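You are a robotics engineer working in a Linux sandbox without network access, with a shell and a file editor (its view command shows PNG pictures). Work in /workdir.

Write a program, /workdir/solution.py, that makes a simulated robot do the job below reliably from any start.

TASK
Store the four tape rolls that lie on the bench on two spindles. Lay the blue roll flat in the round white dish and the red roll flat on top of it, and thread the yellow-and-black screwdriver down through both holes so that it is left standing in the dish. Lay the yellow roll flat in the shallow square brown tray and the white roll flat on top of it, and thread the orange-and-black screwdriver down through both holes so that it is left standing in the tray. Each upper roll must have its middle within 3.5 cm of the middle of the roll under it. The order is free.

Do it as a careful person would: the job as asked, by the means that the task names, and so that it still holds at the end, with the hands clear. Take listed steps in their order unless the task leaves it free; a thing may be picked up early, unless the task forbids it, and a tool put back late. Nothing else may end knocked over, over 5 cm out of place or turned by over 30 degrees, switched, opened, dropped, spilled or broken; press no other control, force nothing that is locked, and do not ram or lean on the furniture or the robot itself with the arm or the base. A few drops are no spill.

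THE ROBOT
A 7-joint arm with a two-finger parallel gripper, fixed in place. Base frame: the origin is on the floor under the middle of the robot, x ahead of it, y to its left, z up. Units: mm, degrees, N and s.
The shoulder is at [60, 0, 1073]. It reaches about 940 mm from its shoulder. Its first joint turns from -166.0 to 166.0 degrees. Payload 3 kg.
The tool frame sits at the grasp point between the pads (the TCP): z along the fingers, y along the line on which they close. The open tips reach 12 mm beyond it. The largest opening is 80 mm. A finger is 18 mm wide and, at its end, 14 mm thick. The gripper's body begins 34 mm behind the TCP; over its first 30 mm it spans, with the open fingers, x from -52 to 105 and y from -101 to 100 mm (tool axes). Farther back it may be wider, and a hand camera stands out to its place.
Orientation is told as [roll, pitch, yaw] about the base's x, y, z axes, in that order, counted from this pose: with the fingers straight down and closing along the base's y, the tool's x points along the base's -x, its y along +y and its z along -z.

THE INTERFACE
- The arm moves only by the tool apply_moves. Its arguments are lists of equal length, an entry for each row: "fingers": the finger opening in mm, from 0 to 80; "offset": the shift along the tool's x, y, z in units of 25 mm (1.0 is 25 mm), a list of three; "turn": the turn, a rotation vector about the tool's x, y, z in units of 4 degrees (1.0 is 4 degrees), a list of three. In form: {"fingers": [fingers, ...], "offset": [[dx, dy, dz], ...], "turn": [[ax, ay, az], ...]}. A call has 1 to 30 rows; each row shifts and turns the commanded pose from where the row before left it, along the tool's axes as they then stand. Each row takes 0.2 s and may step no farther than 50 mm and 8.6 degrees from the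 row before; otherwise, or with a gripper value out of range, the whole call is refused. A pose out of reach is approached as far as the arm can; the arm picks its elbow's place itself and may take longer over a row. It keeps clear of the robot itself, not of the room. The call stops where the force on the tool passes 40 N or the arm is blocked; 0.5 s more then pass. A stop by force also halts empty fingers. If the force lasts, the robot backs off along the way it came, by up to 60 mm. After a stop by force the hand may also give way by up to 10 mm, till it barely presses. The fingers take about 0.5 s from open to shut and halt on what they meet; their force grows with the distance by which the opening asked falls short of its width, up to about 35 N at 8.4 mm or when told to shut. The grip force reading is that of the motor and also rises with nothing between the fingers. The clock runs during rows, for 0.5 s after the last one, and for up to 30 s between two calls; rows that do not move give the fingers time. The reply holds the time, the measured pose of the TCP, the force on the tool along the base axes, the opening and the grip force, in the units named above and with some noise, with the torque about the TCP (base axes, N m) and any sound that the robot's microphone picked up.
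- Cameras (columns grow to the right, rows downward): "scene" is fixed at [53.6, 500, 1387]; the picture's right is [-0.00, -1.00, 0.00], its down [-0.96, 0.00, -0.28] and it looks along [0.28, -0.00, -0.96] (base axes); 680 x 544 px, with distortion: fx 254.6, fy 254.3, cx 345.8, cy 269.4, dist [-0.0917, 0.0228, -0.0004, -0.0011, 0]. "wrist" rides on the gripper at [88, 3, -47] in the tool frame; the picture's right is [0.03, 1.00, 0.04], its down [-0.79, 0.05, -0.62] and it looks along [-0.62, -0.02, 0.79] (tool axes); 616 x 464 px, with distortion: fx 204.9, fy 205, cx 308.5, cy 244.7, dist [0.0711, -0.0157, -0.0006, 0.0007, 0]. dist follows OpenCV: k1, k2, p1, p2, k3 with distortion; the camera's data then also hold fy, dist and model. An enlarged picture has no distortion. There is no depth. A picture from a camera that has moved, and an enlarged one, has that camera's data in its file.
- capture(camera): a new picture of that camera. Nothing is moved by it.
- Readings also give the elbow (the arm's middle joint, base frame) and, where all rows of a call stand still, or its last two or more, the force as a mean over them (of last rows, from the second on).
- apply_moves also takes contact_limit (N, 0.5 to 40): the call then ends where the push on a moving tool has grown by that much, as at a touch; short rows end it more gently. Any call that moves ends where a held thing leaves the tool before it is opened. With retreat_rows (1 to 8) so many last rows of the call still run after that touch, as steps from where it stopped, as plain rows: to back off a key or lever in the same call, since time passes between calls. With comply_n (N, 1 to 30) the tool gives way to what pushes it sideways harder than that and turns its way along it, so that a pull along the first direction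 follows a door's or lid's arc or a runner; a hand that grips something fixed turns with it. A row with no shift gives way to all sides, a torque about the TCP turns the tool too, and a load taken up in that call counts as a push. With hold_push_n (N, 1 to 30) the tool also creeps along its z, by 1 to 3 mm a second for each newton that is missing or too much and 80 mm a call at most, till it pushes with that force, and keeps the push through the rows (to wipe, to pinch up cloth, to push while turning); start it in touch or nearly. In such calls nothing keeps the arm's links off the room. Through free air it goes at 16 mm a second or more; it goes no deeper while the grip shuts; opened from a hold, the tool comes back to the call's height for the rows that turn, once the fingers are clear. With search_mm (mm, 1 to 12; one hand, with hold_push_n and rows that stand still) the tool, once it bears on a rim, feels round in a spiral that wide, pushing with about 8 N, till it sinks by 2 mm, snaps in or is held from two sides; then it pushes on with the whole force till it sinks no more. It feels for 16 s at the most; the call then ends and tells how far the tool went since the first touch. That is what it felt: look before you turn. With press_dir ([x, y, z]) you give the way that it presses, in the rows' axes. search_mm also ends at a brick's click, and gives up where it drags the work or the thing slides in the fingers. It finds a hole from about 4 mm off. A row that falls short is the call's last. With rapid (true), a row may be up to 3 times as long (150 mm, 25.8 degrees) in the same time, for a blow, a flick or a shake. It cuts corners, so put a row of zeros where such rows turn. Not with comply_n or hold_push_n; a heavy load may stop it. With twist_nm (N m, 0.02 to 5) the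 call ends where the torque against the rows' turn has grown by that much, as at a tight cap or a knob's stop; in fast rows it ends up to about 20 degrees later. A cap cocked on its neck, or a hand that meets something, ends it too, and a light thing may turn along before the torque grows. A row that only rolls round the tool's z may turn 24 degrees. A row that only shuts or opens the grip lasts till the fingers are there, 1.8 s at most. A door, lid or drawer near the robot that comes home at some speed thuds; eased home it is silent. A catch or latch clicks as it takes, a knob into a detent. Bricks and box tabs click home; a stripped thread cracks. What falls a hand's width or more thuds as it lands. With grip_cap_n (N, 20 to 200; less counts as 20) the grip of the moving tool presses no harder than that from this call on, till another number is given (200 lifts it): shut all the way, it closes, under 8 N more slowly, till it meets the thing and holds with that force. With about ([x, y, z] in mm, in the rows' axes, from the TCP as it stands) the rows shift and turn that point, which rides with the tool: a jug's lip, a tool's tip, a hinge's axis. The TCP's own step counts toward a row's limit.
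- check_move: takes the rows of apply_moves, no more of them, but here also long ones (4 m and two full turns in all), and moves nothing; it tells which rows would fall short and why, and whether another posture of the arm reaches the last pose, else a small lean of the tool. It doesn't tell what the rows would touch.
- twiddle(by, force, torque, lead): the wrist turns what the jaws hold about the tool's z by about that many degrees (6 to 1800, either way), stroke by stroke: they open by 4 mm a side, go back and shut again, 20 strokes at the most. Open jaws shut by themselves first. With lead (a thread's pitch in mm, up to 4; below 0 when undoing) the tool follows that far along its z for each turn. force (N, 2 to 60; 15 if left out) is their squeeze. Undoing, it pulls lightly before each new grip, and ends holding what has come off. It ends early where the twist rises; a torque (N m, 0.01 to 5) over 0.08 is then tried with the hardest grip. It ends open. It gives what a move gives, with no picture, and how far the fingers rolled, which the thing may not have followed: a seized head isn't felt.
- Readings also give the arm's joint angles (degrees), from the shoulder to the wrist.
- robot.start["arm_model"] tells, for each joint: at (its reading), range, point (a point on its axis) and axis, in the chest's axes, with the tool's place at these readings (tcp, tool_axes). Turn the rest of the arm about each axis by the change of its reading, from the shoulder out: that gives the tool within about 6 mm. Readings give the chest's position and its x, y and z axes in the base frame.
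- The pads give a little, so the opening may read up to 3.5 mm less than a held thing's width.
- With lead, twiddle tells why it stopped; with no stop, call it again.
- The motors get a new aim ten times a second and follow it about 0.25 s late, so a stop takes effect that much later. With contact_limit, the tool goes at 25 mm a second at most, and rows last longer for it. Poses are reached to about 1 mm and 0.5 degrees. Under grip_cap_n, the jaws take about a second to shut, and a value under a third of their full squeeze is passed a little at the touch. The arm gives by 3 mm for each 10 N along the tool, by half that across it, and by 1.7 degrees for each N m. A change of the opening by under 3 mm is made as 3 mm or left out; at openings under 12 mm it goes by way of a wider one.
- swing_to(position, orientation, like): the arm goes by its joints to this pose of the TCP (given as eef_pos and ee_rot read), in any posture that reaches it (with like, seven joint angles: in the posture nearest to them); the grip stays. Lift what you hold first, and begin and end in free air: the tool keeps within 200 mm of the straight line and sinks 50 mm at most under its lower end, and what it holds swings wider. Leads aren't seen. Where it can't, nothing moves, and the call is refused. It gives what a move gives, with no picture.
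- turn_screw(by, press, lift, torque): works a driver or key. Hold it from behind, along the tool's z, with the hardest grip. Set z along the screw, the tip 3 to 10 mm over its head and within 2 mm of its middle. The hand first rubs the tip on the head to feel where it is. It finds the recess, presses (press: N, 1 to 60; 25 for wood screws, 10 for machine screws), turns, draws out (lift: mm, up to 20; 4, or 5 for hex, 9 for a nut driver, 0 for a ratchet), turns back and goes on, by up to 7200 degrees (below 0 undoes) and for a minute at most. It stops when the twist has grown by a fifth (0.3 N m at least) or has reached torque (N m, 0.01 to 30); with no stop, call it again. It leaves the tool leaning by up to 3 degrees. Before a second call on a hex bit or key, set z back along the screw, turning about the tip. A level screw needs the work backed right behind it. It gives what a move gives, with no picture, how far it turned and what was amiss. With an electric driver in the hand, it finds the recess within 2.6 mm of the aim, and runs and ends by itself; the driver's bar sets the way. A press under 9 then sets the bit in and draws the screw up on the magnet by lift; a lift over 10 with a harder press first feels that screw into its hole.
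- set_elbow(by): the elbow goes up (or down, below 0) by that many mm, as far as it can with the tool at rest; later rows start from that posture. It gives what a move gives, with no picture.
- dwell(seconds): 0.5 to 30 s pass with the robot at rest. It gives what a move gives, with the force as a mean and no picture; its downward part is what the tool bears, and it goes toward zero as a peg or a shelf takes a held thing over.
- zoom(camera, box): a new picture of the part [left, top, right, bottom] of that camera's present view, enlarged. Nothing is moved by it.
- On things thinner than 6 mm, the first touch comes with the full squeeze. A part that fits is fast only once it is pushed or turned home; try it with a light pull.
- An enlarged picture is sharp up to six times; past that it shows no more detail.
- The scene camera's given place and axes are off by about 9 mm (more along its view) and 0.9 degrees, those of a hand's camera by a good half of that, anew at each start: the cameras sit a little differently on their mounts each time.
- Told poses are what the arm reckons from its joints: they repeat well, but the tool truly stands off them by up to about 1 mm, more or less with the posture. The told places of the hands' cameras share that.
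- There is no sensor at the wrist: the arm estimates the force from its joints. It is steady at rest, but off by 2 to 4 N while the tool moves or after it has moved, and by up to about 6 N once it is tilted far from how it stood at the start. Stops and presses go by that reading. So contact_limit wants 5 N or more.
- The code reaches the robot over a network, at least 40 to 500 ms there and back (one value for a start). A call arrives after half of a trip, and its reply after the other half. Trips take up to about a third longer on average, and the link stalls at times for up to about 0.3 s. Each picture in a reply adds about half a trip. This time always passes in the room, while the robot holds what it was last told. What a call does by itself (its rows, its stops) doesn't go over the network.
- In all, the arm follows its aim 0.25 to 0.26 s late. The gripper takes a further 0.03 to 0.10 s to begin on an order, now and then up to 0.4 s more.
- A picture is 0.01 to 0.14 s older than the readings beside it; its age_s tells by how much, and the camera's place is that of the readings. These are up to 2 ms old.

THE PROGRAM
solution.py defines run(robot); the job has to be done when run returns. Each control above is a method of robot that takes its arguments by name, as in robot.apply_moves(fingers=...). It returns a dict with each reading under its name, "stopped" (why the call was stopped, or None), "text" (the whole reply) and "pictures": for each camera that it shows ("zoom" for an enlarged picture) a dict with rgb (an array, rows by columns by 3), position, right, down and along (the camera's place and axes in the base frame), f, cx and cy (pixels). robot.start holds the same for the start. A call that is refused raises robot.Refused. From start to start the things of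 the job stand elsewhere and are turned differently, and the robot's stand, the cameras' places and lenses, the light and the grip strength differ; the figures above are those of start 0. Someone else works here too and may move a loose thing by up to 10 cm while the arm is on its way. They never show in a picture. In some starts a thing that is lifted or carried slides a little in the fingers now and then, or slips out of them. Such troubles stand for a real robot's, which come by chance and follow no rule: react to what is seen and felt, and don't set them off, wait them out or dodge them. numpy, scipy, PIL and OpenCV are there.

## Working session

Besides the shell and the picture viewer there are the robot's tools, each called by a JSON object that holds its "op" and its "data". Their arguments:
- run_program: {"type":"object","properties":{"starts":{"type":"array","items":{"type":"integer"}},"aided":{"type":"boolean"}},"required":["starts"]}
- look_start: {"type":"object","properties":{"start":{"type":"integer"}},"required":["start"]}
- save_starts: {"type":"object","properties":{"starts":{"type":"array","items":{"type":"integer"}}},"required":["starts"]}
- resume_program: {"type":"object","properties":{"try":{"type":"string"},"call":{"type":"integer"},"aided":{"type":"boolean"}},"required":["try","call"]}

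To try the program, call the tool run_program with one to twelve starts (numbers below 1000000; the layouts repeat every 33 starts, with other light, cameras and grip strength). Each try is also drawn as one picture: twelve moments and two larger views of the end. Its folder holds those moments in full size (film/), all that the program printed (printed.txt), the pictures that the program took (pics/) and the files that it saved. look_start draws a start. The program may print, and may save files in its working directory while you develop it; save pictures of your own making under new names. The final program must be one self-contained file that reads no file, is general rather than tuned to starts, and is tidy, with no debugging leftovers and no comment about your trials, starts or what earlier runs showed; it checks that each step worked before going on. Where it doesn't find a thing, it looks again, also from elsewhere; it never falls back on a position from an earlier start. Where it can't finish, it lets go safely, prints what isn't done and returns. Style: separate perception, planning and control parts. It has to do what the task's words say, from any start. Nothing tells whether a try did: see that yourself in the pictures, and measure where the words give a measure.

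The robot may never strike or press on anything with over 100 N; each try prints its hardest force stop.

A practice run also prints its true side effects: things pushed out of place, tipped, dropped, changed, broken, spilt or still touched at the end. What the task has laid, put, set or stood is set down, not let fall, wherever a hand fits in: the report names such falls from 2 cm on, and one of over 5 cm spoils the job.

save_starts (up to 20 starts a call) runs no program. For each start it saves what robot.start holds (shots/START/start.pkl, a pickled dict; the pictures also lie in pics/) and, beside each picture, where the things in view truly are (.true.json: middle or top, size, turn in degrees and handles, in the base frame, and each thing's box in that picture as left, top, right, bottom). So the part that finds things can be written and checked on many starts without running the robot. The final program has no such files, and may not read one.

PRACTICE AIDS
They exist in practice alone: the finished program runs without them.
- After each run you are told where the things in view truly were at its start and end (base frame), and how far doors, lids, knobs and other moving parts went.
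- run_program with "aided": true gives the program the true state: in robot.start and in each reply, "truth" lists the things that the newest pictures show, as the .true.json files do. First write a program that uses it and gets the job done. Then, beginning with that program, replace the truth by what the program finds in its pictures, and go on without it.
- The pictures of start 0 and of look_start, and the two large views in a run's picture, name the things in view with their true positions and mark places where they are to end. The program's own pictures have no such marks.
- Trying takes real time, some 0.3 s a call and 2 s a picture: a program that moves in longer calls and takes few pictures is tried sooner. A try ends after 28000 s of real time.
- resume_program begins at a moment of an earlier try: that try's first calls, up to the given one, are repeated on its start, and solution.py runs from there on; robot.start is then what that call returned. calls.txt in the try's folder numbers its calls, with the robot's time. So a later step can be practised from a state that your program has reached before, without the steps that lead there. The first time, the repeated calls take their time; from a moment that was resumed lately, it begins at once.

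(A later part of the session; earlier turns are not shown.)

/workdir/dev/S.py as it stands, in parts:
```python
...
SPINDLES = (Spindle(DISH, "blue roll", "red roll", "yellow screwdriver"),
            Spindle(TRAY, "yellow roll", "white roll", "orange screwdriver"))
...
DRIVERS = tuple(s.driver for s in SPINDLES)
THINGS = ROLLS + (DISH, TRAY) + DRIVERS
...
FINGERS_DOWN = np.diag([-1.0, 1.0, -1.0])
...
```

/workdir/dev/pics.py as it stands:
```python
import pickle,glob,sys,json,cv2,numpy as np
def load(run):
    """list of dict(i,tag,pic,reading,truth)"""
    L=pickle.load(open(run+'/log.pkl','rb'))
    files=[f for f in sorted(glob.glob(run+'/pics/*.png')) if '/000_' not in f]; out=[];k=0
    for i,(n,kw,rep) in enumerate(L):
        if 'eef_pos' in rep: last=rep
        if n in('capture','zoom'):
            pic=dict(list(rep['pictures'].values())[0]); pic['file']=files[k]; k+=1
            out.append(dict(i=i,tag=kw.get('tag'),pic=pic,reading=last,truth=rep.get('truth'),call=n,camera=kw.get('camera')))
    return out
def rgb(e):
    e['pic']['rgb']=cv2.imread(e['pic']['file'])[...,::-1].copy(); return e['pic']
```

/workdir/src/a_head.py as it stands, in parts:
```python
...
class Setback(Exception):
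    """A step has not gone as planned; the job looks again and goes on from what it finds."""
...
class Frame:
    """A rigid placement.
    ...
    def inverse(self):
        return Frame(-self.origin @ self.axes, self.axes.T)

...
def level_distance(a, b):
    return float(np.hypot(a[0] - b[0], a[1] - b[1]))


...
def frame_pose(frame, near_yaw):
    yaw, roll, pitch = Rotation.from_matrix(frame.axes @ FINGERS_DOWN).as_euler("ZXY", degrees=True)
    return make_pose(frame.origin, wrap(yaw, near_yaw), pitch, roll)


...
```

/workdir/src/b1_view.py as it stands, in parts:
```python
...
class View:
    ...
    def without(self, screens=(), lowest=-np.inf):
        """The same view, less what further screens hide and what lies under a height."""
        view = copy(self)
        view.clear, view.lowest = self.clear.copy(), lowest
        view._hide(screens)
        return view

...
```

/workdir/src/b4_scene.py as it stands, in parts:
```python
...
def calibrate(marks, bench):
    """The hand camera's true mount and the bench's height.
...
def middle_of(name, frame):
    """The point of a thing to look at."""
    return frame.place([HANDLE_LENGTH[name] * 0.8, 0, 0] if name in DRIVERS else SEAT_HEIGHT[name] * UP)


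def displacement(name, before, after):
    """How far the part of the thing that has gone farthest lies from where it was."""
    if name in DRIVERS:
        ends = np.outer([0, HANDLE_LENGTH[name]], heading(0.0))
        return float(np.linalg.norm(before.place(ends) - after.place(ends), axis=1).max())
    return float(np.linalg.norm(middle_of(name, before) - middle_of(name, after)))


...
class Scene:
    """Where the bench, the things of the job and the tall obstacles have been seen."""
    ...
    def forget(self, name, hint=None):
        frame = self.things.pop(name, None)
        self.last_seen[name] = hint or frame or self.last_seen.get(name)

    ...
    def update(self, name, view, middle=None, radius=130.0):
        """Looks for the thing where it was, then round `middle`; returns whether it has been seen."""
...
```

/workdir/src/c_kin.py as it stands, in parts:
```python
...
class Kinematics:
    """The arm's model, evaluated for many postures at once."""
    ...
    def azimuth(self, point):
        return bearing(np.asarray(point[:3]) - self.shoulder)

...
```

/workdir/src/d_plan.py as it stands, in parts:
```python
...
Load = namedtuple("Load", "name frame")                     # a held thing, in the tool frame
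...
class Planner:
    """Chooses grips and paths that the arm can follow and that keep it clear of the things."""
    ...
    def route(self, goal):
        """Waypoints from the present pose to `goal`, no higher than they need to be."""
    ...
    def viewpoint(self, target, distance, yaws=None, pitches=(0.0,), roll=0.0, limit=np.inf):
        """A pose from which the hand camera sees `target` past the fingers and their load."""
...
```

```bash
cd /workdir && cat src/d_plan.py src/e_ctrl.py
```

```text
HAND_SPHERES = np.array(                                    # x, y, z, radius in the tool frame
    [(0, y, -52, 18) for y in np.linspace(-84, 84, 8)]
    + [(0, y, -72, 32) for y in np.linspace(-71, 71, 5)]
    + [(-37, y, -53, 16) for y in (-25, 0, 25)]
    + [(100, 0, -60, 25), (65, 0, -90, 18)]                 # camera and bracket
    + [(0, 0, -125, 52), (0, 50, -130, 40), (0, -50, -130, 40), (0, 0, -190, 54), (0, 0, -250, 54)],
    float)

ROLL_GRIP_DEPTH = 14.0      # of the TCP under a roll's upper face
DRIVER_GRIP = 37.0          # of the TCP from a screwdriver's butt
DRIVER_LEAN = 14.0          # the most that a screwdriver is meant to lean when it is let go
ROLL_OPENING, ROLL_RELEASE, DRIVER_OPENING, DRIVER_RELEASE = 38.0, 27.0, 48.0, 62.0

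Option = namedtuple("Option", "cost poses")
Load = namedtuple("Load", "name frame")                     # a held thing, in the tool frame


def finger_spheres(opening):
    return np.array([(0, side * (opening / 2 + out), z, radius) for side in (-1, 1)
                     for out, z, radius in ((6, 3, 9), (9, -11, 11), (12, -25, 14))], float)


def fetch_opening(name, station):
    """Opening for a grip at that distance from a screwdriver's butt."""
    return 17.0 if station > HANDLE_LENGTH[name] else 44.0


def thing_spheres(name, frame):
    """A roll or a screwdriver as spheres."""
    if name in DRIVERS:
        handle = HANDLE_LENGTH[name]
        stations = np.append(np.linspace(15, handle - 10, 6), np.linspace(handle + 12, DRIVER_LENGTH[name] - 3, 6))
        middles, radii = np.outer(stations, heading(0.0)), np.repeat([HANDLE_RADIUS + 1, SHAFT_RADIUS + 1], 6)
    else:
        middles = np.vstack([circle(ROLL_RADIUS - 7, height, 12)[0] for height in (8, ROLL_HEIGHT - 8)])
        radii = np.full(len(middles), 8.0)
    return np.column_stack([frame.place(middles), radii])


def columns(name, frame):
    """A thing as upright cylinders: x, y, height of the top, radius."""
    if name in DRIVERS:
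        spheres = thing_spheres(name, frame)
        return spheres + spheres[:, 3:] * [0, 0, 1, 0]
    if name == TRAY:
        steps = np.linspace(-1, 1, 13)
        rim = [(a, b) for a in steps for b in steps if max(abs(a), abs(b)) == 1] * (TRAY_HALF - 2.5)
        return np.array([(*frame.place([x, y, TRAY_HEIGHT]), 3.0) for x, y in rim])
    if name == DISH:
        return np.array([(*frame.place(DISH_HEIGHT * UP), DISH_RADIUS)])
    sin, cos = np.sin(np.radians(frame.tilt())), abs(frame.axes[2, 2])
    top = frame.place(ROLL_HEIGHT / 2 * UP) + (ROLL_HEIGHT / 2 * cos + ROLL_RADIUS * sin) * UP
    return np.array([(*top, ROLL_RADIUS + 5 * sin)])


def carried(spheres, poses):
    """Spheres of the tool frame at each of the poses."""
    middles = spheres[:, :3] @ pose_axes(poses).transpose(0, 2, 1) + poses[:, None, :3]
    return np.concatenate([middles, np.broadcast_to(spheres[:, 3:], (*middles.shape[:2], 1))], 2)


class Planner:
    """Chooses grips and paths that the arm can follow and that keep it clear of the things."""

    def __init__(self, kinematics, scene, arm):
        self.kinematics, self.scene, self.arm = kinematics, scene, arm

    # ---- judging candidates ----

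    def _gaps(self, spheres, obstacles, floor):
        """Least distance of spheres [n, m, 4] from upright cylinders and from a level over the bench."""
        gaps = (spheres[..., 2] - spheres[..., 3]).min(1) - self.scene.bench - floor
        if len(obstacles):
            offset = np.float32(spheres[:, :, None, :3]) - np.float32(obstacles[:, :3])
            beside, above = np.hypot(offset[..., 0], offset[..., 1]) - np.float32(obstacles[:, 3]), offset[..., 2]
            distance = np.hypot(hinge(beside), hinge(above)) + np.minimum(np.maximum(beside, above), 0)
            gaps = np.minimum(gaps, (distance.min(2) - spheres[..., 3]).min(1))
        return gaps

    def _tall_gaps(self, spheres):
        distances = self.scene.tall.query(spheres[..., :3], eps=0.05, distance_upper_bound=170.0)[0]
        return (np.minimum(distances, 999.0) - spheres[..., 3]).min(1)

    def _obstacles(self, without=()):
        parts = [columns(name, frame) for name, frame in self.scene.things.items() if name not in without]
        return np.vstack(parts) if parts else np.zeros((0, 4))

    def _judge(self, paths, opening=None, touching=(), in_transit=False, clutter=CLUTTER_HEIGHT):
        """Cost of each path [n, waypoints, 6]; infinite where the arm could not follow it.

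        Fingers and load may come near the things named in `touching`. Unless the paths are for
        transit, the way to their first waypoint only sets the arm's posture.
        """
        solid, avoided = self._obstacles(), self._obstacles(touching)
        tips = finger_spheres(self.arm.width if opening is None else opening)
        if self.arm.load:
            tips = np.vstack([tips, thing_spheres(*self.arm.load)])

        def clearances(poses, links):
            body, ends = np.concatenate([carried(HAND_SPHERES, poses), links], 1), carried(tips, poses)
            return np.array([self._gaps(body, solid, clutter),
                             self._gaps(ends, avoided, clutter if in_transit else -30.0),
                             self._tall_gaps(np.concatenate([body, ends], 1))])

        least = np.array([[-6.0], [-6.0], [-20.0]])
        if in_transit:
            links = self.kinematics.wrist_and_forearm(self.arm.joints[None])[0]
            least = np.minimum(least, clearances(self.arm.pose[None], links) - 1)
        joints = np.tile(self.arm.joints, (len(paths), 1))
        corners = np.concatenate([np.tile(self.arm.pose, (len(paths), 1, 1)), paths], 1)
        worst, summed = np.zeros((2, len(paths)))
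        for leg in range(paths.shape[1]):
            start, change = corners[:, leg], corners[:, leg + 1] - corners[:, leg]
            lengths = np.maximum(np.linalg.norm(change[:, :3], axis=1), 2.4 * np.abs(change[:, 3:]).max(1))
            steps = int(lengths.max() / 35) + 1
            for step in range(1, steps + 1):
                poses = start + change * step / steps
                joints, short = self.kinematics.follow(joints, poses)
                if not (in_transit or leg or step == steps):
                    continue
                links, spare = self.kinematics.wrist_and_forearm(joints)
                body, ends, tall = gaps = clearances(poses, links)
                cost = (3 * hinge(35 - body) + 30 * hinge(5 - body)
                        + 4 * hinge((25 if in_transit else 15) - ends) + 30 * hinge(2 - ends)
                        + 0.5 * hinge(100 - tall) + 4 * hinge(40 - tall) + 20 * hinge(10 - tall)
                        + 3 * hinge(20 - self.kinematics.room(joints)) + 4 * hinge(15 - spare))
                summed += cost * lengths / steps / 300
                worst = np.maximum(worst, np.where((short < 1.5) & (gaps > least).all(0), cost, np.inf))
        return worst + summed

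    def _best(self, options, purpose, limit=np.inf, **conditions):
        paths = np.array([option.poses for option in options])
        costs = self._judge(paths, **conditions) + [option.cost for option in options]
        note_plan(self, purpose, costs, paths)  #DEV
        if not costs.min() < limit:
            raise OutOfReach(f"there is no clear way to {purpose}")
        return paths[np.argmin(costs)]

    def _yaws(self, point, step=15.0):
        return np.round(self.kinematics.azimuth(point) / step) * step + np.arange(-120.0, 211.0, step)

    def _turning(self, pose):
        return np.abs(pose[3:] - self.arm.pose[3:]).sum() / 12

    # ---- paths and viewpoints ----

    def route(self, goal):
        """Waypoints from the present pose to `goal`, no higher than they need to be."""
        start, shoulder = self.arm.pose, self.kinematics.shoulder
        direct = np.array([[goal]])
        if self._judge(direct, in_transit=True)[0] < 10:
            return direct[0]
        options = [Option(0.0, [start, goal, goal])]
        for rise, inward, (early, late) in product((0, 30, 70, 120, 190), (0, 60, 140, 240),
                                                   ((0, 1), (0.5, 1), (1, 1), (0, 0.5))):
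            vias = []
            for end, share in ((start, early), (goal, late)):
                pull = min(inward, hinge(level_distance(end, shoulder) - 400))
                position = end[:3] - pull * heading(self.kinematics.azimuth(end))
                position[2] = max(start[2], goal[2]) + rise
                vias.append(np.append(position, start[3:] + share * (goal[3:] - start[3:])))
            options.append(Option(5 + rise / 4 + inward / 10 + 4 * (early + 1 - late), [*vias, goal]))
        return self._best(options, "travel", in_transit=True)

    def station(self, azimuth):
        """Poses high over the bench: one to survey it from, and three beside that one for depth."""
        options = []
        for radius, aside in product((505, 460, 410, 360), (0, -7, 7)):
            yaw = azimuth + aside
            first = make_pose(self.kinematics.shoulder + radius * heading(yaw) + 140 * UP, yaw, -3.0)
            options.append(Option((505 - radius) / 2 + 2 * abs(aside),
                                  [first] + [shifted(first, 45 * heading(yaw + way)) for way in (-60, 0, 60)]))
        return self._best(options, "survey the bench")

    def viewpoint(self, target, distance, yaws=None, pitches=(0.0,), roll=0.0, limit=np.inf):
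        """A pose from which the hand camera sees `target` past the fingers and their load."""
        load, aside = self.arm.load, 0.0
        if load and load.name in ROLLS:
            aside = -0.4 * distance * np.sign(load.frame.origin[1])
        options = []
        for yaw, pitch, slope, farther in product(self._yaws(target) if yaws is None else yaws, pitches,
                                                  (0.2, 0.45) if load else (0.45, 0.7), (0, 70)):
            pose = make_pose(target, yaw, pitch, roll)
            pose[:3] -= pose_axes(pose) @ [88 - slope * (distance + farther + 47), aside, distance + farther]
            cost = self._turning(pose) + np.linalg.norm(pose[:3] - self.arm.pose[:3]) / 20 + farther / 3
            options.append(Option(cost + abs(pitch - pitches[0]), [pose]))
        return self._best(options, "get a view", limit)[0]

    # ---- rolls ----

    def _pinches(self, roll):
        """Paths [yaw, kind of grip] from a pose to look from down to a pinch of the roll's wall."""
        axis = roll.axes[:, 2]
        lean = Rotation.align_vectors(axis, UP)[0].as_matrix()
        middle = roll.place((ROLL_HEIGHT - ROLL_GRIP_DEPTH) * UP)
        yaws, paths = self._yaws(middle), []
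        for yaw, side, pitch in product(yaws, (-1, 1), (0, 12, 24, -8, -14)):
            axes = lean @ pose_axes(make_pose(middle, yaw, pitch))
            grip = frame_pose(Frame(middle + side * WALL_MIDDLE * axes[:, 1], axes), yaw)
            paths.append([shifted(grip, 36 * axis - 45 * axes[:, 2]), shifted(grip, 36 * axis), grip])
        return np.reshape(paths, (len(yaws), -1, 3, 6))

    def roll_grip(self, name):
        """Poses to look from, to pause just over the roll and to pinch it, such that it can be set down too."""
        paths = self._pinches(self.scene.things[name])
        later = np.zeros(paths.shape[1])
        if BELOW[name] in self.scene.things:
            onward = self._pinches(Frame(self.scene.seat(name)))
            costs = self._judge(onward.reshape(-1, 3, 6), ROLL_RELEASE, THINGS).reshape(onward.shape[:2])
            later = np.minimum(costs.min(0), 2000) + np.abs(onward[0, :, 0, 5])
        options = [Option(cost + self._turning(path[0]), path) for row in paths for cost, path in zip(later, row)]
        return self._best(options, f"grip the {name}", opening=ROLL_OPENING, touching=[name])

    def flat_pose(self, place, yaw):
        """The pose near that yaw at which the held thing lies flat on a surface at `place`."""
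        name, held = self.arm.load
        rest = lying(name, 0 * UP)
        base = held @ rest.inverse() @ Frame(middle_of(name, rest) * [1, 1, 0])
        axes = pose_axes(make_pose(place, yaw))
        axes = Rotation.align_vectors(UP, axes @ base.axes[:, 2])[0].as_matrix() @ axes
        return frame_pose(Frame(place - axes @ base.origin, axes), yaw)

    def set_down(self, places, touching=()):
        """Poses over the best of the places, with the held thing lying there, and withdrawn from it."""
        options = []
        for place in places:
            hover = max(self.scene.bench + CLUTTER_HEIGHT + 25 - place[2], 40.0)
            for yaw in self._yaws(place, 10.0):
                pose = self.flat_pose(place, yaw)
                options.append(Option(self._turning(pose), [shifted(pose, hover * UP), pose, shifted(pose, 80 * UP)]))
        return self._best(options, f"set the {self.arm.load.name} down", opening=self.arm.width + 11, touching=touching)

    # ---- screwdrivers ----

    def driver_grip(self, name):
        """Poses to look from, to pause just over the handle, and to grip it with the camera at its butt."""
        driver = self.scene.things[name]
        point = driver.place([DRIVER_GRIP, 0, 0])
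        yaw = wrap(bearing(driver.axes[:, 0]), self.kinematics.azimuth(point) + 45)
        slope = -np.degrees(np.arcsin(driver.axes[2, 0]))
        options = []
        for pitch, roll, inward in product((0, -4, 4), (0, 4, -4, 8, -8), (0, 20)):
            grip = make_pose(point, yaw, slope + pitch, roll)
            back = -pose_axes(grip)[:, 2]
            grip = shifted(grip, (2 + abs(roll) / 4) * back)
            look = shifted(grip, 95 * back - inward * heading(self.kinematics.azimuth(point)))
            options.append(Option(4 * abs(pitch) + 4 * abs(roll) + inward / 2, [look, shifted(grip, 35 * back), grip]))
        return self._best(options, f"grip the {name}", opening=DRIVER_OPENING, touching=[name])

    def driver_fetch(self, name):
        """For a screwdriver that lies too far or awkwardly: any grip that will do to shift it."""
        driver, handle = self.scene.things[name], HANDLE_LENGTH[name]
        options = []
        for station, flip, pitch, roll in product((22, 42, 60, handle - 14, handle + 16), (0, 180),
                                                  (0, 15, 30, 38), range(0, 37, 3)):
            point = driver.place([station, 0, 0])
            azimuth = self.kinematics.azimuth(point)
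            yaw = wrap(bearing(driver.axes[:, 0]) + flip, azimuth + 45)
            grip = make_pose(point, yaw, pitch, roll * np.sign(np.sin(np.radians(azimuth - yaw))))
            slant = np.radians([roll, pitch])
            lowest = ((fetch_opening(name, station) / 2 + 14) * np.sin(slant[0])
                      + (12 * np.cos(slant[1]) + 9 * np.sin(slant[1])) * np.cos(slant[0]))
            back = -pose_axes(grip)[:, 2]
            shy = hinge(self.scene.bench + 1.5 + lowest - point[2]) / back[2]
            grip = shifted(grip, shy * back)
            cost = 8 * shy + 2 * roll + pitch / 2 + abs(station - 55) / 3 + 25 * (station > handle)
            options.append(Option(cost, [shifted(grip, 90 * back - 15 * heading(azimuth)),
                                         shifted(grip, 32 * back), grip]))
        return self._best(options, f"reach the {name}", opening=DRIVER_OPENING, touching=[name], clutter=-10.0)

    def driver_shift(self):
        """Poses that take the held screwdriver, just off the bench, to where it can be gripped well."""
        name, held = self.arm.load
        middle = middle_of(name, self.arm.frame @ held)
        way = (min(self.scene.roomy_places, key=lambda place: level_distance(place, middle)) - middle) * [1, 1, 0]
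        raised = shifted(self.arm.pose, 6 * UP)
        obstacles = self._obstacles()
        options = []
        for share, swing in product(np.linspace(0, 1, 9), range(-90, 91, 15)):
            goal = raised.copy()
            goal[:3] = middle + share * way + turn(swing * UP) @ (raised[:3] - middle)
            goal[3] += swing
            moved = pose_frame(goal) @ held
            point = moved.place([DRIVER_GRIP, 0, 0])
            twist = wrap(bearing(moved.axes[:, 0]) - self.kinematics.azimuth(point) - 45)
            gap = self._gaps(thing_spheres(name, moved)[None], obstacles, -50)[0]
            cost = (5 * hinge(level_distance(point, self.kinematics.shoulder) - 750) + 10 * hinge(abs(twist) - 130)
                    + 10 * hinge(40 - gap) + abs(swing) + share * np.linalg.norm(way) / 4)
            options.append(Option(cost, [raised, goal]))
        return self._best(options, f"shift the {name}", clutter=-10.0)

    def driver_pose(self, tip, yaw, lean, toward):
        """The pose near that yaw at which the held screwdriver stands on `tip` and leans that way."""
        name, held = self.arm.load
        axes = pose_axes(make_pose(tip, yaw, 90.0))
        wanted = -np.sin(np.radians(lean)) * heading(toward) - np.cos(np.radians(lean)) * UP
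        axes = Rotation.align_vectors(wanted, axes @ held.axes[:, 0])[0].as_matrix() @ axes
        return frame_pose(Frame(tip - axes @ held.place([DRIVER_LENGTH[name], 0, 0]), axes), yaw)

    def threading(self):
        """Poses with the tip over the bore and on its floor, leant to the rim, withdrawn, and raised."""
        name = self.arm.load.name
        floor, rim = self.scene.bore(name)
        depth = rim[2] - floor[2]
        thickness = COLLAR_RADIUS if depth > DRIVER_LENGTH[name] - HANDLE_LENGTH[name] else SHAFT_RADIUS
        options = []
        for yaw, aside in product(self._yaws(floor, 10.0), (0, -50, 50, -90, 90)):
            toward = yaw + 180 + aside
            play = BORE_RADIUS - thickness - 0.5 + (rim - floor) @ heading(toward)
            lean = min(np.degrees(np.arctan(play / depth)), DRIVER_LEAN)
            tip = floor + (play - depth * np.tan(np.radians(lean))) * heading(toward)
            over = self.driver_pose(rim + 25 * UP, yaw, 4.0, toward)
            standing, leant = (self.driver_pose(tip, yaw, angle, toward) for angle in (4.0, lean))
            withdrawn = shifted(leant, 40 * heading(yaw) + 25 * UP)
            options.append(Option(self._turning(over) + abs(aside) / 4,
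                                  [over, standing, leant, withdrawn, shifted(withdrawn, 70 * UP)]))
        return self._best(options, f"thread the {name}", opening=DRIVER_RELEASE, touching=SPINDLE_OF[name])


# ======================================================================================
# Control
# ======================================================================================

class Arm:
    """The robot's calls, in terms of tool poses."""

    def __init__(self, robot):
        self.robot = robot
        self.load = None
        self.opening = OPEN
        self._read(robot.start, 0.0)

    def _read(self, reply, near_yaw):
        axes = Rotation.from_euler("xyz", reply["ee_rot"], degrees=True).as_matrix() @ FINGERS_DOWN
        self.frame = Frame(reply["eef_pos"], axes)
        self.pose = frame_pose(self.frame, near_yaw)
        self.joints = np.array(reply["joint angles"], float)
        self.width = float(reply["width"])

    def _run(self, poses, **options):
        """One row for each pose; returns why the robot stopped, if it did."""
        here = self.frame
        for first in range(0, len(poses), 30):
            batch, offsets, turns = poses[first:first + 30], [], []
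            for there in map(pose_frame, batch):
                step = here.inverse() @ there
                offsets.append((step.origin / 25).tolist())
                turns.append((Rotation.from_matrix(step.axes).as_rotvec(degrees=True) / 4).tolist())
                here = there
            try:
                reply = self.robot.apply_moves(fingers=[self.opening] * len(batch), offset=offsets,
                                               turn=turns, **options)
            except self.robot.Refused as refusal:
                raise Setback(f"a move was refused: {refusal}") from refusal
            self._read(reply, (self.pose[3] + batch[-1][3]) / 2)
            if self.load and self.width < 2.5:
                name, self.load = self.load.name, None
                raise Setback(f"the {name} has slipped out of the fingers")
            if reply["stopped"]:
                return reply["stopped"]
        return None

    def _steps(self, waypoints, stride):
        poses, start = [], self.pose
        for goal in waypoints:
            change = goal - start
            count = int(np.ceil(max(np.linalg.norm(change[:3]) / stride,
                                    np.abs(change[3:]).sum() / min(8.0, stride / 4 + 1)) - 0.04))
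            poses += [start + change * (step + 1) / count for step in range(count)]
            start = poses[-1] if poses else start
        return poses or [waypoints[-1]]

    def move(self, *waypoints, stride=None):
        """Through free air, `stride` mm a row."""
        stopped = self._run(self._steps(waypoints, stride or (25.0 if self.load else 40.0)))
        if stopped:
            raise Setback(f"a move was cut short: {stopped}")
        if np.abs(self.pose - waypoints[-1]).max() > 6:
            raise Setback("the arm fell short of a pose")

    def feel(self, *waypoints, stride=5.0, force=7.0):
        """Slowly, stopping at a touch; returns whether there was one."""
        return bool(self._run(self._steps(waypoints, stride), contact_limit=force))

    def grip(self, opening):
        self.opening = float(opening)
        reply = self.robot.apply_moves(fingers=[self.opening] * 3, offset=[[0, 0, 0]] * 3, turn=[[0, 0, 0]] * 3)
        self._read(reply, self.pose[3])

    def picture(self, camera="wrist", box=None):
        if box is None:
            return self.robot.capture(camera=camera)["pictures"][camera]
        return self.robot.zoom(camera=camera, box=box)["pictures"]["zoom"]
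```

```bash
cd /workdir && cat dev/aided_job.py dev/spy.py dev/build.sh
```

```text
import pickle,types,time
KEY={'blue roll':'blue','red roll':'red','yellow roll':'yellow','white roll':'white',DISH:'dish',TRAY:'tray',DRIVERS[0]:'sy',DRIVERS[1]:'so'}
def parse(things,prev=None):
    o={};rolls=[]
    for x in things:
        n=x['name']
        if n=='parcel tape roll': rolls.append(x)
        elif n=='trinket dish' and 'centre' in x:o['dish']=x
        elif n=='brown tray':o['tray']=dict(x,centre=x['top'])
        elif n=='tray':o['tray']=x
        elif n=='flat screwdriver':o['sy']=x
        elif n=='cross screwdriver':o['so']=x
    names=['blue','red','yellow','white']
    if 0<len(rolls)<4 and prev:
        import itertools
        names=min(itertools.combinations(names,len(rolls)),key=lambda c:sum(np.linalg.norm(np.subtract(prev[k]['centre'],r['centre']))**.3 for k,r in zip(c,rolls)))
    for k,r in zip(names,rolls):o[k]=r
    return o
class Spy:
    def __init__(s,r): s.r=r; s.start=r.start; s.Refused=r.Refused; s.log=[('start',{},r.start)]; s.t=parse(r.start.get('truth',[])); s.tag=''
    def __getattr__(s,n):
        def f(**kw):
            rep=getattr(s.r,n)(**kw); s.t.update(parse(rep.get('truth',[]),s.t))
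            s.log.append((n,dict(kw,tag=s.tag),{k:(v if k!='pictures' else {c:{a:b for a,b in p.items() if a!='rgb'} for c,p in v.items()}) for k,v in rep.items()}))
            return rep
        return f
def run(robot):
    spy=Spy(robot); out=open('dev.txt','w')
    def say(*a): print(len(spy.log)-1,*a,file=out)
    arm=Arm(spy); k=Kinematics(robot.start); B=spy.t['dish']['foot_top_z'][0]
    def true(n):
        x=spy.t[KEY[n]]; c=np.array(x['centre']); A=turn([0,0,x['yaw']])
        if n in DRIVERS:
            if x['tilt']>5 and abs(c[2]-x['handles'][0][2])>5:
                d=unit(c-np.array(x['handles'][0])); A=Rotation.align_vectors(d,[1,0,0])[0].as_matrix()
            return Frame(c-A[:,0]*DRIVER_LENGTH[n]/2,A)
        return Frame([c[0],c[1],c[2]-24 if n in ROLLS else B],A)
    T={n:true(n) for n in THINGS}; first={n:f.origin for n,f in T.items()}
    pts=[k.shoulder[:2]]+[f.origin[:2] for f in T.values()]+[T[n].place([200,0,0])[:2] for n in DRIVERS]
    scene=types.SimpleNamespace(bench=B,things=T,area=ConvexHull(pts).equations,vacated=lambda:[first[n] for n in ROLLS])
    P=Planner(k,scene,arm)
    def look(tag):
        spy.tag=tag; arm.picture(); spy.tag=''; moved=[]
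        for n in THINGS:
            f=true(n)
            if np.linalg.norm(f.origin-T[n].origin)>8 and not(arm.load and arm.load.name==n): moved.append(n); say('moved',n,T[n].origin.round(),f.origin.round())
            T[n]=f
        return moved
    def travel(p): arm.move(*P.route(p))
    def approach(plan,n):
        while 1:
            g=plan(n); travel(g[0])
            if n not in look('hover '+n): return g
    def roll(n,sup,h):
        arm.opening=ROLL_OPENING; g=approach(P.roll_grip,n)
        arm.move(g[1]+(g[0]-g[1])*0.45)
        if arm.feel(g[1]): raise Setback('touch')
        arm.grip(0)
        if not 12<arm.width<22: raise Setback('grip %s'%arm.width)
        arm.load=Load(n,arm.frame.inverse()@true(n)); arm.move(g[2],stride=18)
        while 1:
            seat=T[sup].origin+h*UP; d=P.roll_set_down(seat,[sup] if sup!=TRAY else []); travel(d[0])
            if sup not in look('over %s|%s'%(n,sup)): break
        if np.linalg.norm(arm.frame.local(true(n).origin)-arm.load.frame.origin)<30: arm.load=Load(n,arm.frame.inverse()@true(n))
        say('held',n,arm.load.frame.origin.round(1),spy.t[KEY[n]]['tilt'])
        p=P.roll_pose(seat,d[1][3]); arm.move(shifted(p,10*UP),stride=15)
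        t=arm.feel(shifted(p,0.3*UP),stride=1.5,force=5); say('touch',t,round(arm.pose[2]-p[2],1))
        arm.load=None; arm.grip(ROLL_RELEASE); T[n]=Frame(seat); arm.move(shifted(arm.pose,85*UP),stride=20); look('placed '+n)
    def driver(sp):
        n=sp.driver; arm.opening=DRIVER_OPENING
        try: P.driver_grip(n)
        except OutOfReach:
            g=approach(P.driver_fetch,n); st=T[n].local(g[2][:3])[0]; say('fetch',round(st),g[2].round())
            arm.opening=fetch_opening(st); arm.move(g[1],stride=20); t=arm.feel(g[2],stride=3); say('touch',t,(arm.pose-g[2]).round(1)); arm.grip(0); say('w',arm.width)
            arm.load=Load(n,arm.frame.inverse()@T[n]); sh=P.driver_shift(); say(sh[1].round())
            t=arm.feel(*sh,force=10); say(t,spy.t[KEY[n]]['tilt']); arm.feel(shifted(arm.pose,-8*UP),stride=1.5,force=5); arm.load=None; arm.grip(fetch_opening(st))
            arm.move(shifted(arm.pose,-90*arm.frame.axes[:,2]),stride=20); look('fetched '+n); arm.opening=DRIVER_OPENING
        g=approach(P.driver_grip,n); arm.move(g[1],stride=20)
        if arm.feel(g[2]): raise Setback('touch %s'%(arm.pose-g[2]).round(1))
        arm.grip(0)
        if not 25<arm.width<40: raise Setback('grip %s'%arm.width)
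        arm.load=Load(n,arm.frame.inverse()@true(n)); look('gripped '+n); arm.move(g[0],stride=18)
        while 1:
            foot=T[sp.upper].origin.copy(); foot[2]=B+FLOOR_HEIGHT[sp.holder]; depth=T[sp.upper].origin[2]+48-foot[2]
            th=P.threading(foot,depth,[])
            travel(P.viewpoint(T[sp.upper].place(48*UP),0,[th[0][3]]))
            if sp.upper not in look('aside %s|%s'%(n,sp.upper)): break
        travel(th[0]); look('over %s|%s'%(n,sp.upper))
        x=spy.t[KEY[n]]; say('held',n,arm.frame.local(x['centre']).round(1),arm.frame.local(x['handles'][0]).round(1),'exp',arm.load.frame.place([DRIVER_LENGTH[n]/2,0,0]).round(1))
        if arm.feel(shifted(th[1],10*UP)): raise Setback('early touch')
        t=arm.feel(shifted(th[1],-8*UP),stride=1.5,force=5); dz=arm.pose[2]-th[1][2]; say('touch',t,round(dz,1))
        arm.move(shifted(th[2],(dz+0.3)*UP),stride=4); T[n]=true(n); arm.load=None; arm.grip(42); arm.grip(65); say('tilt',spy.t[KEY[n]]['tilt'])
        arm.move(th[3],th[4],stride=15); look('threaded '+n)
    def todo():
        t=spy.t
        def on(n,sup,h): 
            x=t[KEY[n]]; return x['tilt']<8 and level_distance(x['centre'],true(sup).origin)<12 and abs(true(n).origin[2]-true(sup).origin[2]-h)<6
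        for n,sup,h in [('blue roll',DISH,24),('yellow roll',TRAY,3.5),('white roll','yellow roll',48),('red roll','blue roll',48)]:
            if not on(n,sup,h): return roll,(n,sup,h)
        for sp in SPINDLES:
            if level_distance(true(sp.driver).place([200,0,0]),true(sp.lower).origin)>40: return driver,(sp,)
    try:
        az=k.azimuth(np.mean([T[n].origin for n in ROLLS],0))+12
        for a in sorted([az-27,az,az+27],key=lambda a:a*np.sign(az-k.azimuth(arm.pose))):
            travel(make_pose(k.shoulder*[1,1,0]+560*heading(a)+(B+310)*UP,a)); look('survey')
        c=T[DISH].origin; a=k.azimuth(c)
        for yaw,p,r in [(-70,0,20),(10,0,-25),(95,0,-22),(170,25,0)]:
            try: travel(P.viewpoint(c*.6+T['blue roll'].origin*.4,220,[a+yaw],p,r)); look('calib')
            except OutOfReach as e: say('calib',e)
        for i in range(10):
            st=todo()
            if not st: break
            try: st[0](*st[1])
            except Setback as e:
                say('SETBACK',e,arm.pose.round(),spy.log[-1][2]['text'][-300:].replace('\n',' | '))
                if arm.load: break
                arm.opening=60.; arm.move(shifted(arm.pose,60*UP-20*heading(k.azimuth(arm.pose)))); look('setback'); say({k:(v['centre'],v.get('tilt')) for k,v in spy.t.items()})
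        for sp in SPINDLES:
            arm.opening=OPEN; travel(P.viewpoint(T[sp.upper].place(48*UP),190)); look('inspect '+sp.holder)
        say('END',todo() is None,{k:(v['centre'],v.get('tilt')) for k,v in spy.t.items()})
    except Setback as e: say('FATAL',e)
    finally:
        out.close(); spy.log[0]=('start',{},{k:v for k,v in robot.start.items() if k!='pictures'}); pickle.dump(spy.log,open('log.pkl','wb'))
import pickle,types,time
KEY={'blue roll':'blue','red roll':'red','yellow roll':'yellow','white roll':'white',DISH:'dish',TRAY:'tray',DRIVERS[0]:'sy',DRIVERS[1]:'so'}
def parse(things,prev=None):
    o={};rolls=[]
    for x in things:
        n=x['name']
        if n=='parcel tape roll': rolls.append(x)
        elif n=='trinket dish' and 'centre' in x:o['dish']=x
        elif n=='brown tray':o['tray']=dict(x,centre=x['top'])
        elif n=='tray':o['tray']=x
        elif n=='flat screwdriver':o['sy']=x
        elif n=='cross screwdriver':o['so']=x
    names=['blue','red','yellow','white']
    if 0<len(rolls)<4 and prev:
        import itertools
        names=min(itertools.combinations(names,len(rolls)),key=lambda c:sum(np.linalg.norm(np.subtract(prev[k]['centre'],r['centre']))**.3 for k,r in zip(c,rolls)))
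    for k,r in zip(names,rolls):o[k]=r
    return o
class Spy:
    def __init__(s,r): s.r=r; s.start=r.start; s.Refused=r.Refused; s.log=[('start',{},r.start)]; s.t=parse(r.start.get('truth',[])); s.tag=''
    def __getattr__(s,n):
        def f(**kw):
            rep=getattr(s.r,n)(**kw); s.t.update(parse(rep.get('truth',[]),s.t))
            s.log.append((n,dict(kw,tag=s.tag),{k:(v if k!='pictures' else {c:{a:b for a,b in p.items() if a!='rgb'} for c,p in v.items()}) for k,v in rep.items()}))
            return rep
        return f
cd /workdir; cat src/a_head.py src/b*_*.py src/c_kin.py src/d_plan.py src/e_ctrl.py $(ls src/f_*.py 2>/dev/null) > dev/S.py
```

```bash
cd /workdir && cat dev/data.py dev/t_cal.py dev/collect1.py dev/lg.py
```

```text
import sys,glob; sys.path.insert(0,'/workdir/dev')
import pics,truth,cv2,numpy as np,S
KEY={'blue roll':'blue','red roll':'red','yellow roll':'yellow','white roll':'white',S.DISH:'dish',S.TRAY:'tray',S.DRIVERS[0]:'sy',S.DRIVERS[1]:'so'}
def tool(e):
    r=e['reading']; return S.Frame(r['eef_pos'],S.Rotation.from_euler('xyz',r['ee_rot'],degrees=True).as_matrix()@S.FINGERS_DOWN)
def view(e,mount=None):
    T=tool(e); sp=np.vstack([S.finger_spheres(e['reading']['width']),S.HAND_SPHERES[:13]]); sp=np.c_[T.place(sp[:,:3]),sp[:,3]+4]
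    return S.View(pics.rgb(e),mount,sp)
def frames(t):
    B=t['dish']['foot_top_z'][0]; o={}
    for n,k in KEY.items():
        x=t[k]; c=np.array(x['centre']); A=S.turn([0,0,x['yaw']])
        o[n]=S.Frame(c-A[:,0]*S.DRIVER_LENGTH[n]/2,A) if n in S.DRIVERS else S.Frame([c[0],c[1],c[2]-24 if n in S.ROLLS else B],A)
    return o,B
def first(run):
    import pickle
    return frames(truth.parse(pickle.load(open(run+'/log.pkl','rb'))[0][2]['truth']))
def tile(n,f,v,txt='',size=290):
    lk=S.looks(n,f.local(v.camera.origin)); o,st,seen=S.trace_edges(lk,f,v,6.); r=S.rate(n,f,v)
    P=v.project(f.place(lk.edges)); Q=P[seen] if seen.sum()>5 else P; c=(Q.min(0)+Q.max(0))/2; k=size/(np.ptp(Q,axis=0).max()*1.35+8)
    im=cv2.warpAffine(v.rgb*(.6+.4*v.clear[...,None]),np.c_[np.eye(2)*k,size/2-c*k],(size,size),flags=cv2.INTER_CUBIC).clip(0,255)[...,::-1].astype(np.uint8).copy()
    u=lambda p:tuple(map(int,np.clip(np.rint((p-c)*k+size/2),-999,999)))
    for p,a in zip(P,st/(1+(o/2.2)**4)): cv2.circle(im,u(p),1,(int(255*(1-a)),int(255*a),int(255*(1-a))),-1)
    for _,sp in lk.patches:
        for p in v.project(f.place(sp)): cv2.circle(im,u(p),0,(255,255,255),-1)
    cv2.putText(im,'%.2f e%.2f p%s s%.2f'%(r.score,S.rate.last[0],np.round(S.rate.last[1],2),r.seen),(2,14),0,.45,(255,255,255)); cv2.putText(im,txt,(2,size-5),0,.45,(255,255,255))
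    return im
def tiles(T,cols=6):
    T=list(T)
    while len(T)%cols: T.append(T[0]*0)
    cv2.imwrite('/workdir/view/s.png',np.vstack([np.hstack(T[i:i+cols]) for i in range(0,len(T),cols)]))
import sys; sys.path.insert(0,'dev')
from data import *
import pickle
from scipy.optimize import least_squares
runs=sorted(glob.glob('runs/009_*'))+['runs/008_start4']; M={}
RIM={n:48. for n in S.ROLLS}; RIM[S.DISH]=24.
for run in runs:
    L=[e for e in pics.load(run) if e['tag'] in('survey','calib')]
    F,B=frames(truth.load(int(run.split('start')[1]))); R=[]
    for e in L:
        v=view(e)
        for n in RIM:
            f=F[n]
            if S.rate(n,f,v).seen<.9: continue
            c=[S.rate(n,S.fit(n,S.fit(n,S.Frame(f.origin+[dx,dy,0],f.axes),v,S.SLIDE,(7,5)),v,S.SHIFT,(5,3.5,3.5)),v) for dx,dy in((0,0),(7,0),(-7,0),(0,7),(0,-7))]
            b=max(c,key=lambda x:x.score); p=b.frame.place(RIM[n]*S.UP)
            if b.score>.45 and S.unit(v.camera.origin-p)[2]>.55: R.append((v.told,n,v.camera.local(p)))
    names=sorted({r[1] for r in R})
    for foc in(0,1):
        def res(x):
            m=S.Frame(x[:3],S.turn(x[3:6])); o=[x[:3]/5*.4,x[3:6]/.5*.4,[x[7]*(.3 if foc else 100)]]
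            for t,n,c in R:
                i=8+2*names.index(n); p=(t@m).local([x[i],x[i+1],x[6]+RIM[n]]); o.append(np.cross(S.unit(c*[1,1,1+x[7]/100]),p))
            return np.concatenate(o)
        s=least_squares(res,np.r_[np.zeros(6),B+10,0,np.ravel([F[n].origin[:2] for n in names])],loss='soft_l1',f_scale=.7); x=s.x
        err=x[8:].reshape(-1,2)-[F[n].origin[:2] for n in names]
        print(run[5:],len(L),len(R),x[:3].round(1),x[3:6].round(2),'f%%%.2f'%x[7],'dB %.1f'%(x[6]-B),'rms %.2f max %.2f'%(np.sqrt(np.mean(s.fun[7:]**2)*3),abs(s.fun[7:]).max()),'err',np.linalg.norm(err,axis=1).round(1))
        if not foc: M[run]=x[:6]
pickle.dump(M,open('/tmp/mounts.pkl','wb'))

def run(robot):
    spy=Spy(robot); arm=Arm(spy); k=Kinematics(robot.start); B=spy.t['dish']['foot_top_z'][0]
    az=k.azimuth(np.mean([spy.t[n]['centre'] for n in('blue','red','yellow','white')],0))+12
    try:
        A=sorted([az-28,az,az+28],key=lambda a:a*np.sign(az-k.azimuth(arm.pose)))
        for tag,r,z,order,b in(('high',540,1073+185,A,42),('low',710,1073+80,A[::-1],32)):
            for a in order:
                c=k.shoulder*[1,1,0]+r*heading(a)+z*UP
                for j,o in enumerate([0*UP]+[b*heading(a+t) for t in(60,180,300)]):
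                    arm.move(make_pose(c+o,a)); spy.tag='%s %d'%(tag,j); arm.picture()
    except Setback as e: print('FATAL',e,arm.pose.round())
    finally:
        spy.log[0]=('start',{},{k:v for k,v in robot.start.items() if k!='pictures'}); pickle.dump(spy.log,open('log.pkl','wb'))
import pickle,sys
L=pickle.load(open(sys.argv[1]+'/log.pkl','rb'))
key=sys.argv[4] if len(sys.argv)>4 else 'roll'
for i in range(int(sys.argv[2]),min(len(L),int(sys.argv[3]))):
    n,kw,r=L[i]
    print(i,n[:5],kw.get('tag',''),r.get('time',''),r.get('eef_pos',''),r.get('width',''),(r.get('stopped') or '')[:60],[(*map(int,x['centre']),int(x['yaw']),x['tilt']) for x in r.get('truth',[]) if key in x['name'] and 'centre' in x][:int(sys.argv[5]) if len(sys.argv)>5 else 9])
```

```bash
cd /workdir && cat > src/e_ctrl.py <<'EOF'
# ======================================================================================
# Control
# ======================================================================================

class Slipped(Setback):
    """The held thing has left the fingers; `frame` is where it was last."""

    def __init__(self, name, frame):
        super().__init__(f"the {name} has slipped out of the fingers")
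        self.name, self.frame = name, frame


class Arm:
    """The robot's calls, in terms of tool poses."""

    def __init__(self, robot):
        self.robot = robot
        self.load = None
        self._read(robot.start, 0.0)
        self.opening = min(self.width, 80.0)

    def _read(self, reply, near_yaw):
        axes = Rotation.from_euler("xyz", reply["ee_rot"], degrees=True).as_matrix() @ FINGERS_DOWN
        self.frame = Frame(reply["eef_pos"], axes)
        self.pose = frame_pose(self.frame, near_yaw)
        self.joints = np.array(reply["joint angles"], float)
        self.width = float(reply["width"])

    def _apply(self, poses, **options):
        """One call with a row for each pose; returns why the robot stopped, if it did."""
        frames = [self.frame, *map(pose_frame, poses)]
        steps = [here.inverse() @ there for here, there in zip(frames, frames[1:])]
        try:
            reply = self.robot.apply_moves(
                fingers=[float(self.opening)] * len(steps), offset=[(step.origin / 25).tolist() for step in steps],
                turn=[(Rotation.from_matrix(step.axes).as_rotvec(degrees=True) / 4).tolist() for step in steps],
                **options)
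        except self.robot.Refused as refusal:
            raise Setback(f"a move was refused: {refusal}") from refusal
        self._read(reply, (self.pose[3] + poses[-1][3]) / 2)
        return reply["stopped"]

    def _follow(self, waypoints, stride, **options):
        """Along straight lines, `stride` mm a row; returns why the robot stopped, if it did."""
        poses, start, stopped = [], self.pose, None
        for goal in waypoints:
            change = goal - start
            rows = int(max(np.linalg.norm(change[:3]) / stride, np.abs(change[3:]).sum() / min(8.0, stride / 4 + 1))) + 1
            poses += [start + change * (row + 1) / rows for row in range(rows)]
            start = goal
        while poses and not stopped:
            stopped, poses = self._apply(poses[:30], **options), poses[30:]
            if self.load and stopped:
                self.pause(0.5)
            self._check_load()
        return stopped

    def _check_load(self):
        if self.load and self.width < 2.5:
            (name, held), self.load = self.load, None
            raise Slipped(name, self.frame @ held)

    def move(self, *waypoints, stride=None):
        """Through free air."""
        stopped = self._follow(waypoints, stride or (25.0 if self.load else 40.0))
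        if stopped:
            raise Setback(f"a move was cut short: {stopped}")
        if np.abs(self.pose - waypoints[-1]).max() > 6:
            raise Setback("the arm fell short of a pose")

    def feel(self, *waypoints, stride=5.0, force=7.0):
        """Slowly, stopping at a touch; returns whether there was one."""
        return bool(self._follow(waypoints, stride, contact_limit=force))

    def pause(self, seconds):
        self._read(self.robot.dwell(seconds=seconds), self.pose[3])

    def grip(self, opening):
        self.opening = opening
        self._apply([self.pose] * 3)

    def shot(self):
        """A picture of the hand camera, with the palm and the fingers as its screens."""
        picture = self.robot.capture(camera="wrist")["pictures"]["wrist"]
        screens = [list(product((-32, 32), (-100, 100), (-32, -65)))]
        for side in (-1, 1):
            screens.append([(x, side * (self.width / 2 + y), z) for x in (-11, 11)
                            for y, z in ((-2, 14), (15, 14), (29, -34), (-2, -34))])
        return Shot(picture, [self.frame.place(corners) for corners in screens])


EOF
cat > src/f_job.py <<'EOF'
# ======================================================================================
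# The job
# ======================================================================================

STATION_SPACING = 29.0      # in azimuth, between the places from which the bench is surveyed
CALIBRATION_VIEWS = ((-70, 0, 20), (10, 0, -25), (95, 0, -22), (170, 25, 0))    # yaw, pitch, roll
ORDER = tuple(name for layer in list(zip(*SPINDLES))[1:] for name in layer)
MOST_ATTEMPTS = 7           # for each thing


class Observer:
    """Takes the hand camera to where it sees what the job needs to know."""

    def __init__(self, arm, scene, planner):
        self.arm, self.scene, self.planner = arm, scene, planner
        self.azimuth = planner.kinematics.azimuth
        azimuths = self.azimuth(arm.pose) + STATION_SPACING * np.arange(-9, 10)
        self.stations = list(azimuths[np.abs(azimuths) < 140])

    def travel(self, pose):
        self.arm.move(*self.planner.route(pose))

    def view(self):
        """A new view; it also tells how the load lies in the fingers, and leaves out what that hides."""
        view = self.scene.view(self.arm.shot())
        if not self.arm.load:
            return view
        name, held = self.arm.load
        self.arm.load = Load(name, refit_held(name, held, self.arm.frame, view))
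        return view.without([outline(name, self.arm.frame @ self.arm.load.frame)])

    # ---- at the beginning ----

    def survey(self):
        """Finds the bench, the things and the tall obstacles, and calibrates the camera."""
        self.arm.opening = 0.0
        series = self._visit_stations()
        shots = [shots[0] for shots in series]
        self.scene.calibrate(shots + self._slanted_shots())
        self.scene.take_stock(series)

    def _visit_stations(self):
        """A series of shots from each station that is near a thing; from further ones while any is missing."""
        waiting, series, first = list(self.stations), [], self.azimuth(self.arm.pose)
        while waiting:
            found = np.array([self.azimuth(middle_of(*thing)) for thing in self.scene.things.items()] or [first])
            near = [station for station in waiting if np.abs(found - station).min() < 0.7 * STATION_SPACING]
            if not near and len(self.scene.things) == len(THINGS):
                break
            station = min(near or waiting,
                          key=lambda station: abs(station - (self.azimuth(self.arm.pose) if near else found.mean())))
            waiting.remove(station)
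            with tolerated():
                series.append([self._shot_from(pose) for pose in self.planner.station(station)])
                self.scene.add_station(series[-1])
        return series

    def _slanted_shots(self):
        middles = np.array([middle_of(*thing) for thing in self.scene.things.items() if thing[0] in ROUND_THINGS])
        if not len(middles):
            return []
        target = min(middles, key=lambda middle: np.linalg.norm(middles - middle, axis=1).mean()
                     + level_distance(middle, self.planner.kinematics.shoulder))
        shots = []
        for yaw, pitch, roll in CALIBRATION_VIEWS:
            with tolerated():
                yaws = self.azimuth(target) + yaw + np.array([0, -15, 15, -30, 30])
                shots.append(self._shot_from(self.planner.viewpoint(target, 220, yaws, [pitch], roll, limit=150)))
        return shots

    def _shot_from(self, pose):
        self.travel(pose)
        return self.arm.shot()

    # ---- during the work ----

    def look_at(self, target, yaws=None):
        if self.arm.load and self.arm.load.name in DRIVERS:
            self.travel(self.planner.viewpoint(target, 280, yaws, (50, 30, 10)))
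        else:
            self.travel(self.planner.viewpoint(target, 170, yaws, (0, -15)))
        return self.view()

    def find(self, name):
        """Searches for a thing that isn't where it was: round that place, then all over the bench."""
        self.scene.forget(name)
        place = self.arm.pose[:3]
        if self.scene.last_seen[name]:
            place = np.append(middle_of(name, self.scene.last_seen[name])[:2], self.scene.bench + 100)
            for turned in (0, 90):
                with tolerated():
                    view = self.look_at(place, self.azimuth(place) + turned + np.arange(-40, 41, 20))
                    if self.scene.update(name, view, radius=200.0):
                        return
        for station in sorted(self.stations, key=lambda station: abs(station - self.azimuth(place)))[:6]:
            with tolerated():
                self.travel(self.planner.station(station)[0])
                view = self.view()
                if self.scene.update(name, view, ahead_of(view), SURVEY_RADIUS):
                    return
        raise Setback(f"the {name} is nowhere to be seen")

    def watch(self, name, view=None):
        """Looks at a thing until it is seen at rest; returns whether it is still where it was."""
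        first = self.scene.things[name]
        for _ in range(8):
            before = self.scene.things[name]
            if not self.scene.update(name, view or self.view()):
                self.find(name)
                return False
            if displacement(name, before, self.scene.things[name]) < 6:
                break
            view = None
        return displacement(name, first, self.scene.things[name]) < 6


class Job:
    """Brings one thing after the other to its place, and looks to see that it is there."""

    def __init__(self, robot):
        self.arm = Arm(robot)
        self.scene = Scene(robot.start["pictures"]["scene"]["position"], self.arm.pose[2] - 200)
        self.planner = Planner(Kinematics(robot.start), self.scene, self.arm)
        self.observer = Observer(self.arm, self.scene, self.planner)
EOF
cat dev/pics.py dev/truth.py
```

```text
import pickle,glob,sys,json,cv2,numpy as np
def load(run):
    """list of dict(i,tag,pic,reading,truth)"""
    L=pickle.load(open(run+'/log.pkl','rb'))
    files=[f for f in sorted(glob.glob(run+'/pics/*.png')) if '/000_' not in f]; out=[];k=0
    for i,(n,kw,rep) in enumerate(L):
        if 'eef_pos' in rep: last=rep
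        if n in('capture','zoom'):
            pic=dict(list(rep['pictures'].values())[0]); pic['file']=files[k]; k+=1
            out.append(dict(i=i,tag=kw.get('tag'),pic=pic,reading=last,truth=rep.get('truth'),call=n,camera=kw.get('camera')))
    return out
def rgb(e):
    e['pic']['rgb']=cv2.imread(e['pic']['file'])[...,::-1].copy(); return e['pic']
import json,numpy as np
def parse(things):
    o={};rolls=[]
    for x in things:
        n=x['name']
        if n=='parcel tape roll': rolls.append(x)
        elif n=='trinket dish' and 'centre' in x:o['dish']=x
        elif n=='brown tray':o['tray']=dict(x,centre=x['top'])
        elif n=='flat screwdriver':o['sy']=x
        elif n=='cross screwdriver':o['so']=x
    if len(rolls)==4:
        for k,r in zip(['blue','red','yellow','white'],rolls):o[k]=r
    else:o['rolls']=rolls
    return o
def load(s): return parse(json.load(open(f'/workdir/shots/{s}/pics/000_scene.true.json'))['things'])
if __name__=='__main__':
    for s in range(33):
        o=load(s)
        print('%2d'%s,' '.join('%s(%d,%d r%d%s)'%(k[:2],*o[k]['centre'][:2],np.hypot(o[k]['centre'][0]-60,o[k]['centre'][1]),' %d'%o[k]['yaw'] if k[0]=='s' else '') for k in ['red','blue','white','dish','tray','yellow','sy','so'] if k in o),o['dish']['foot_top_z'][0])
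```

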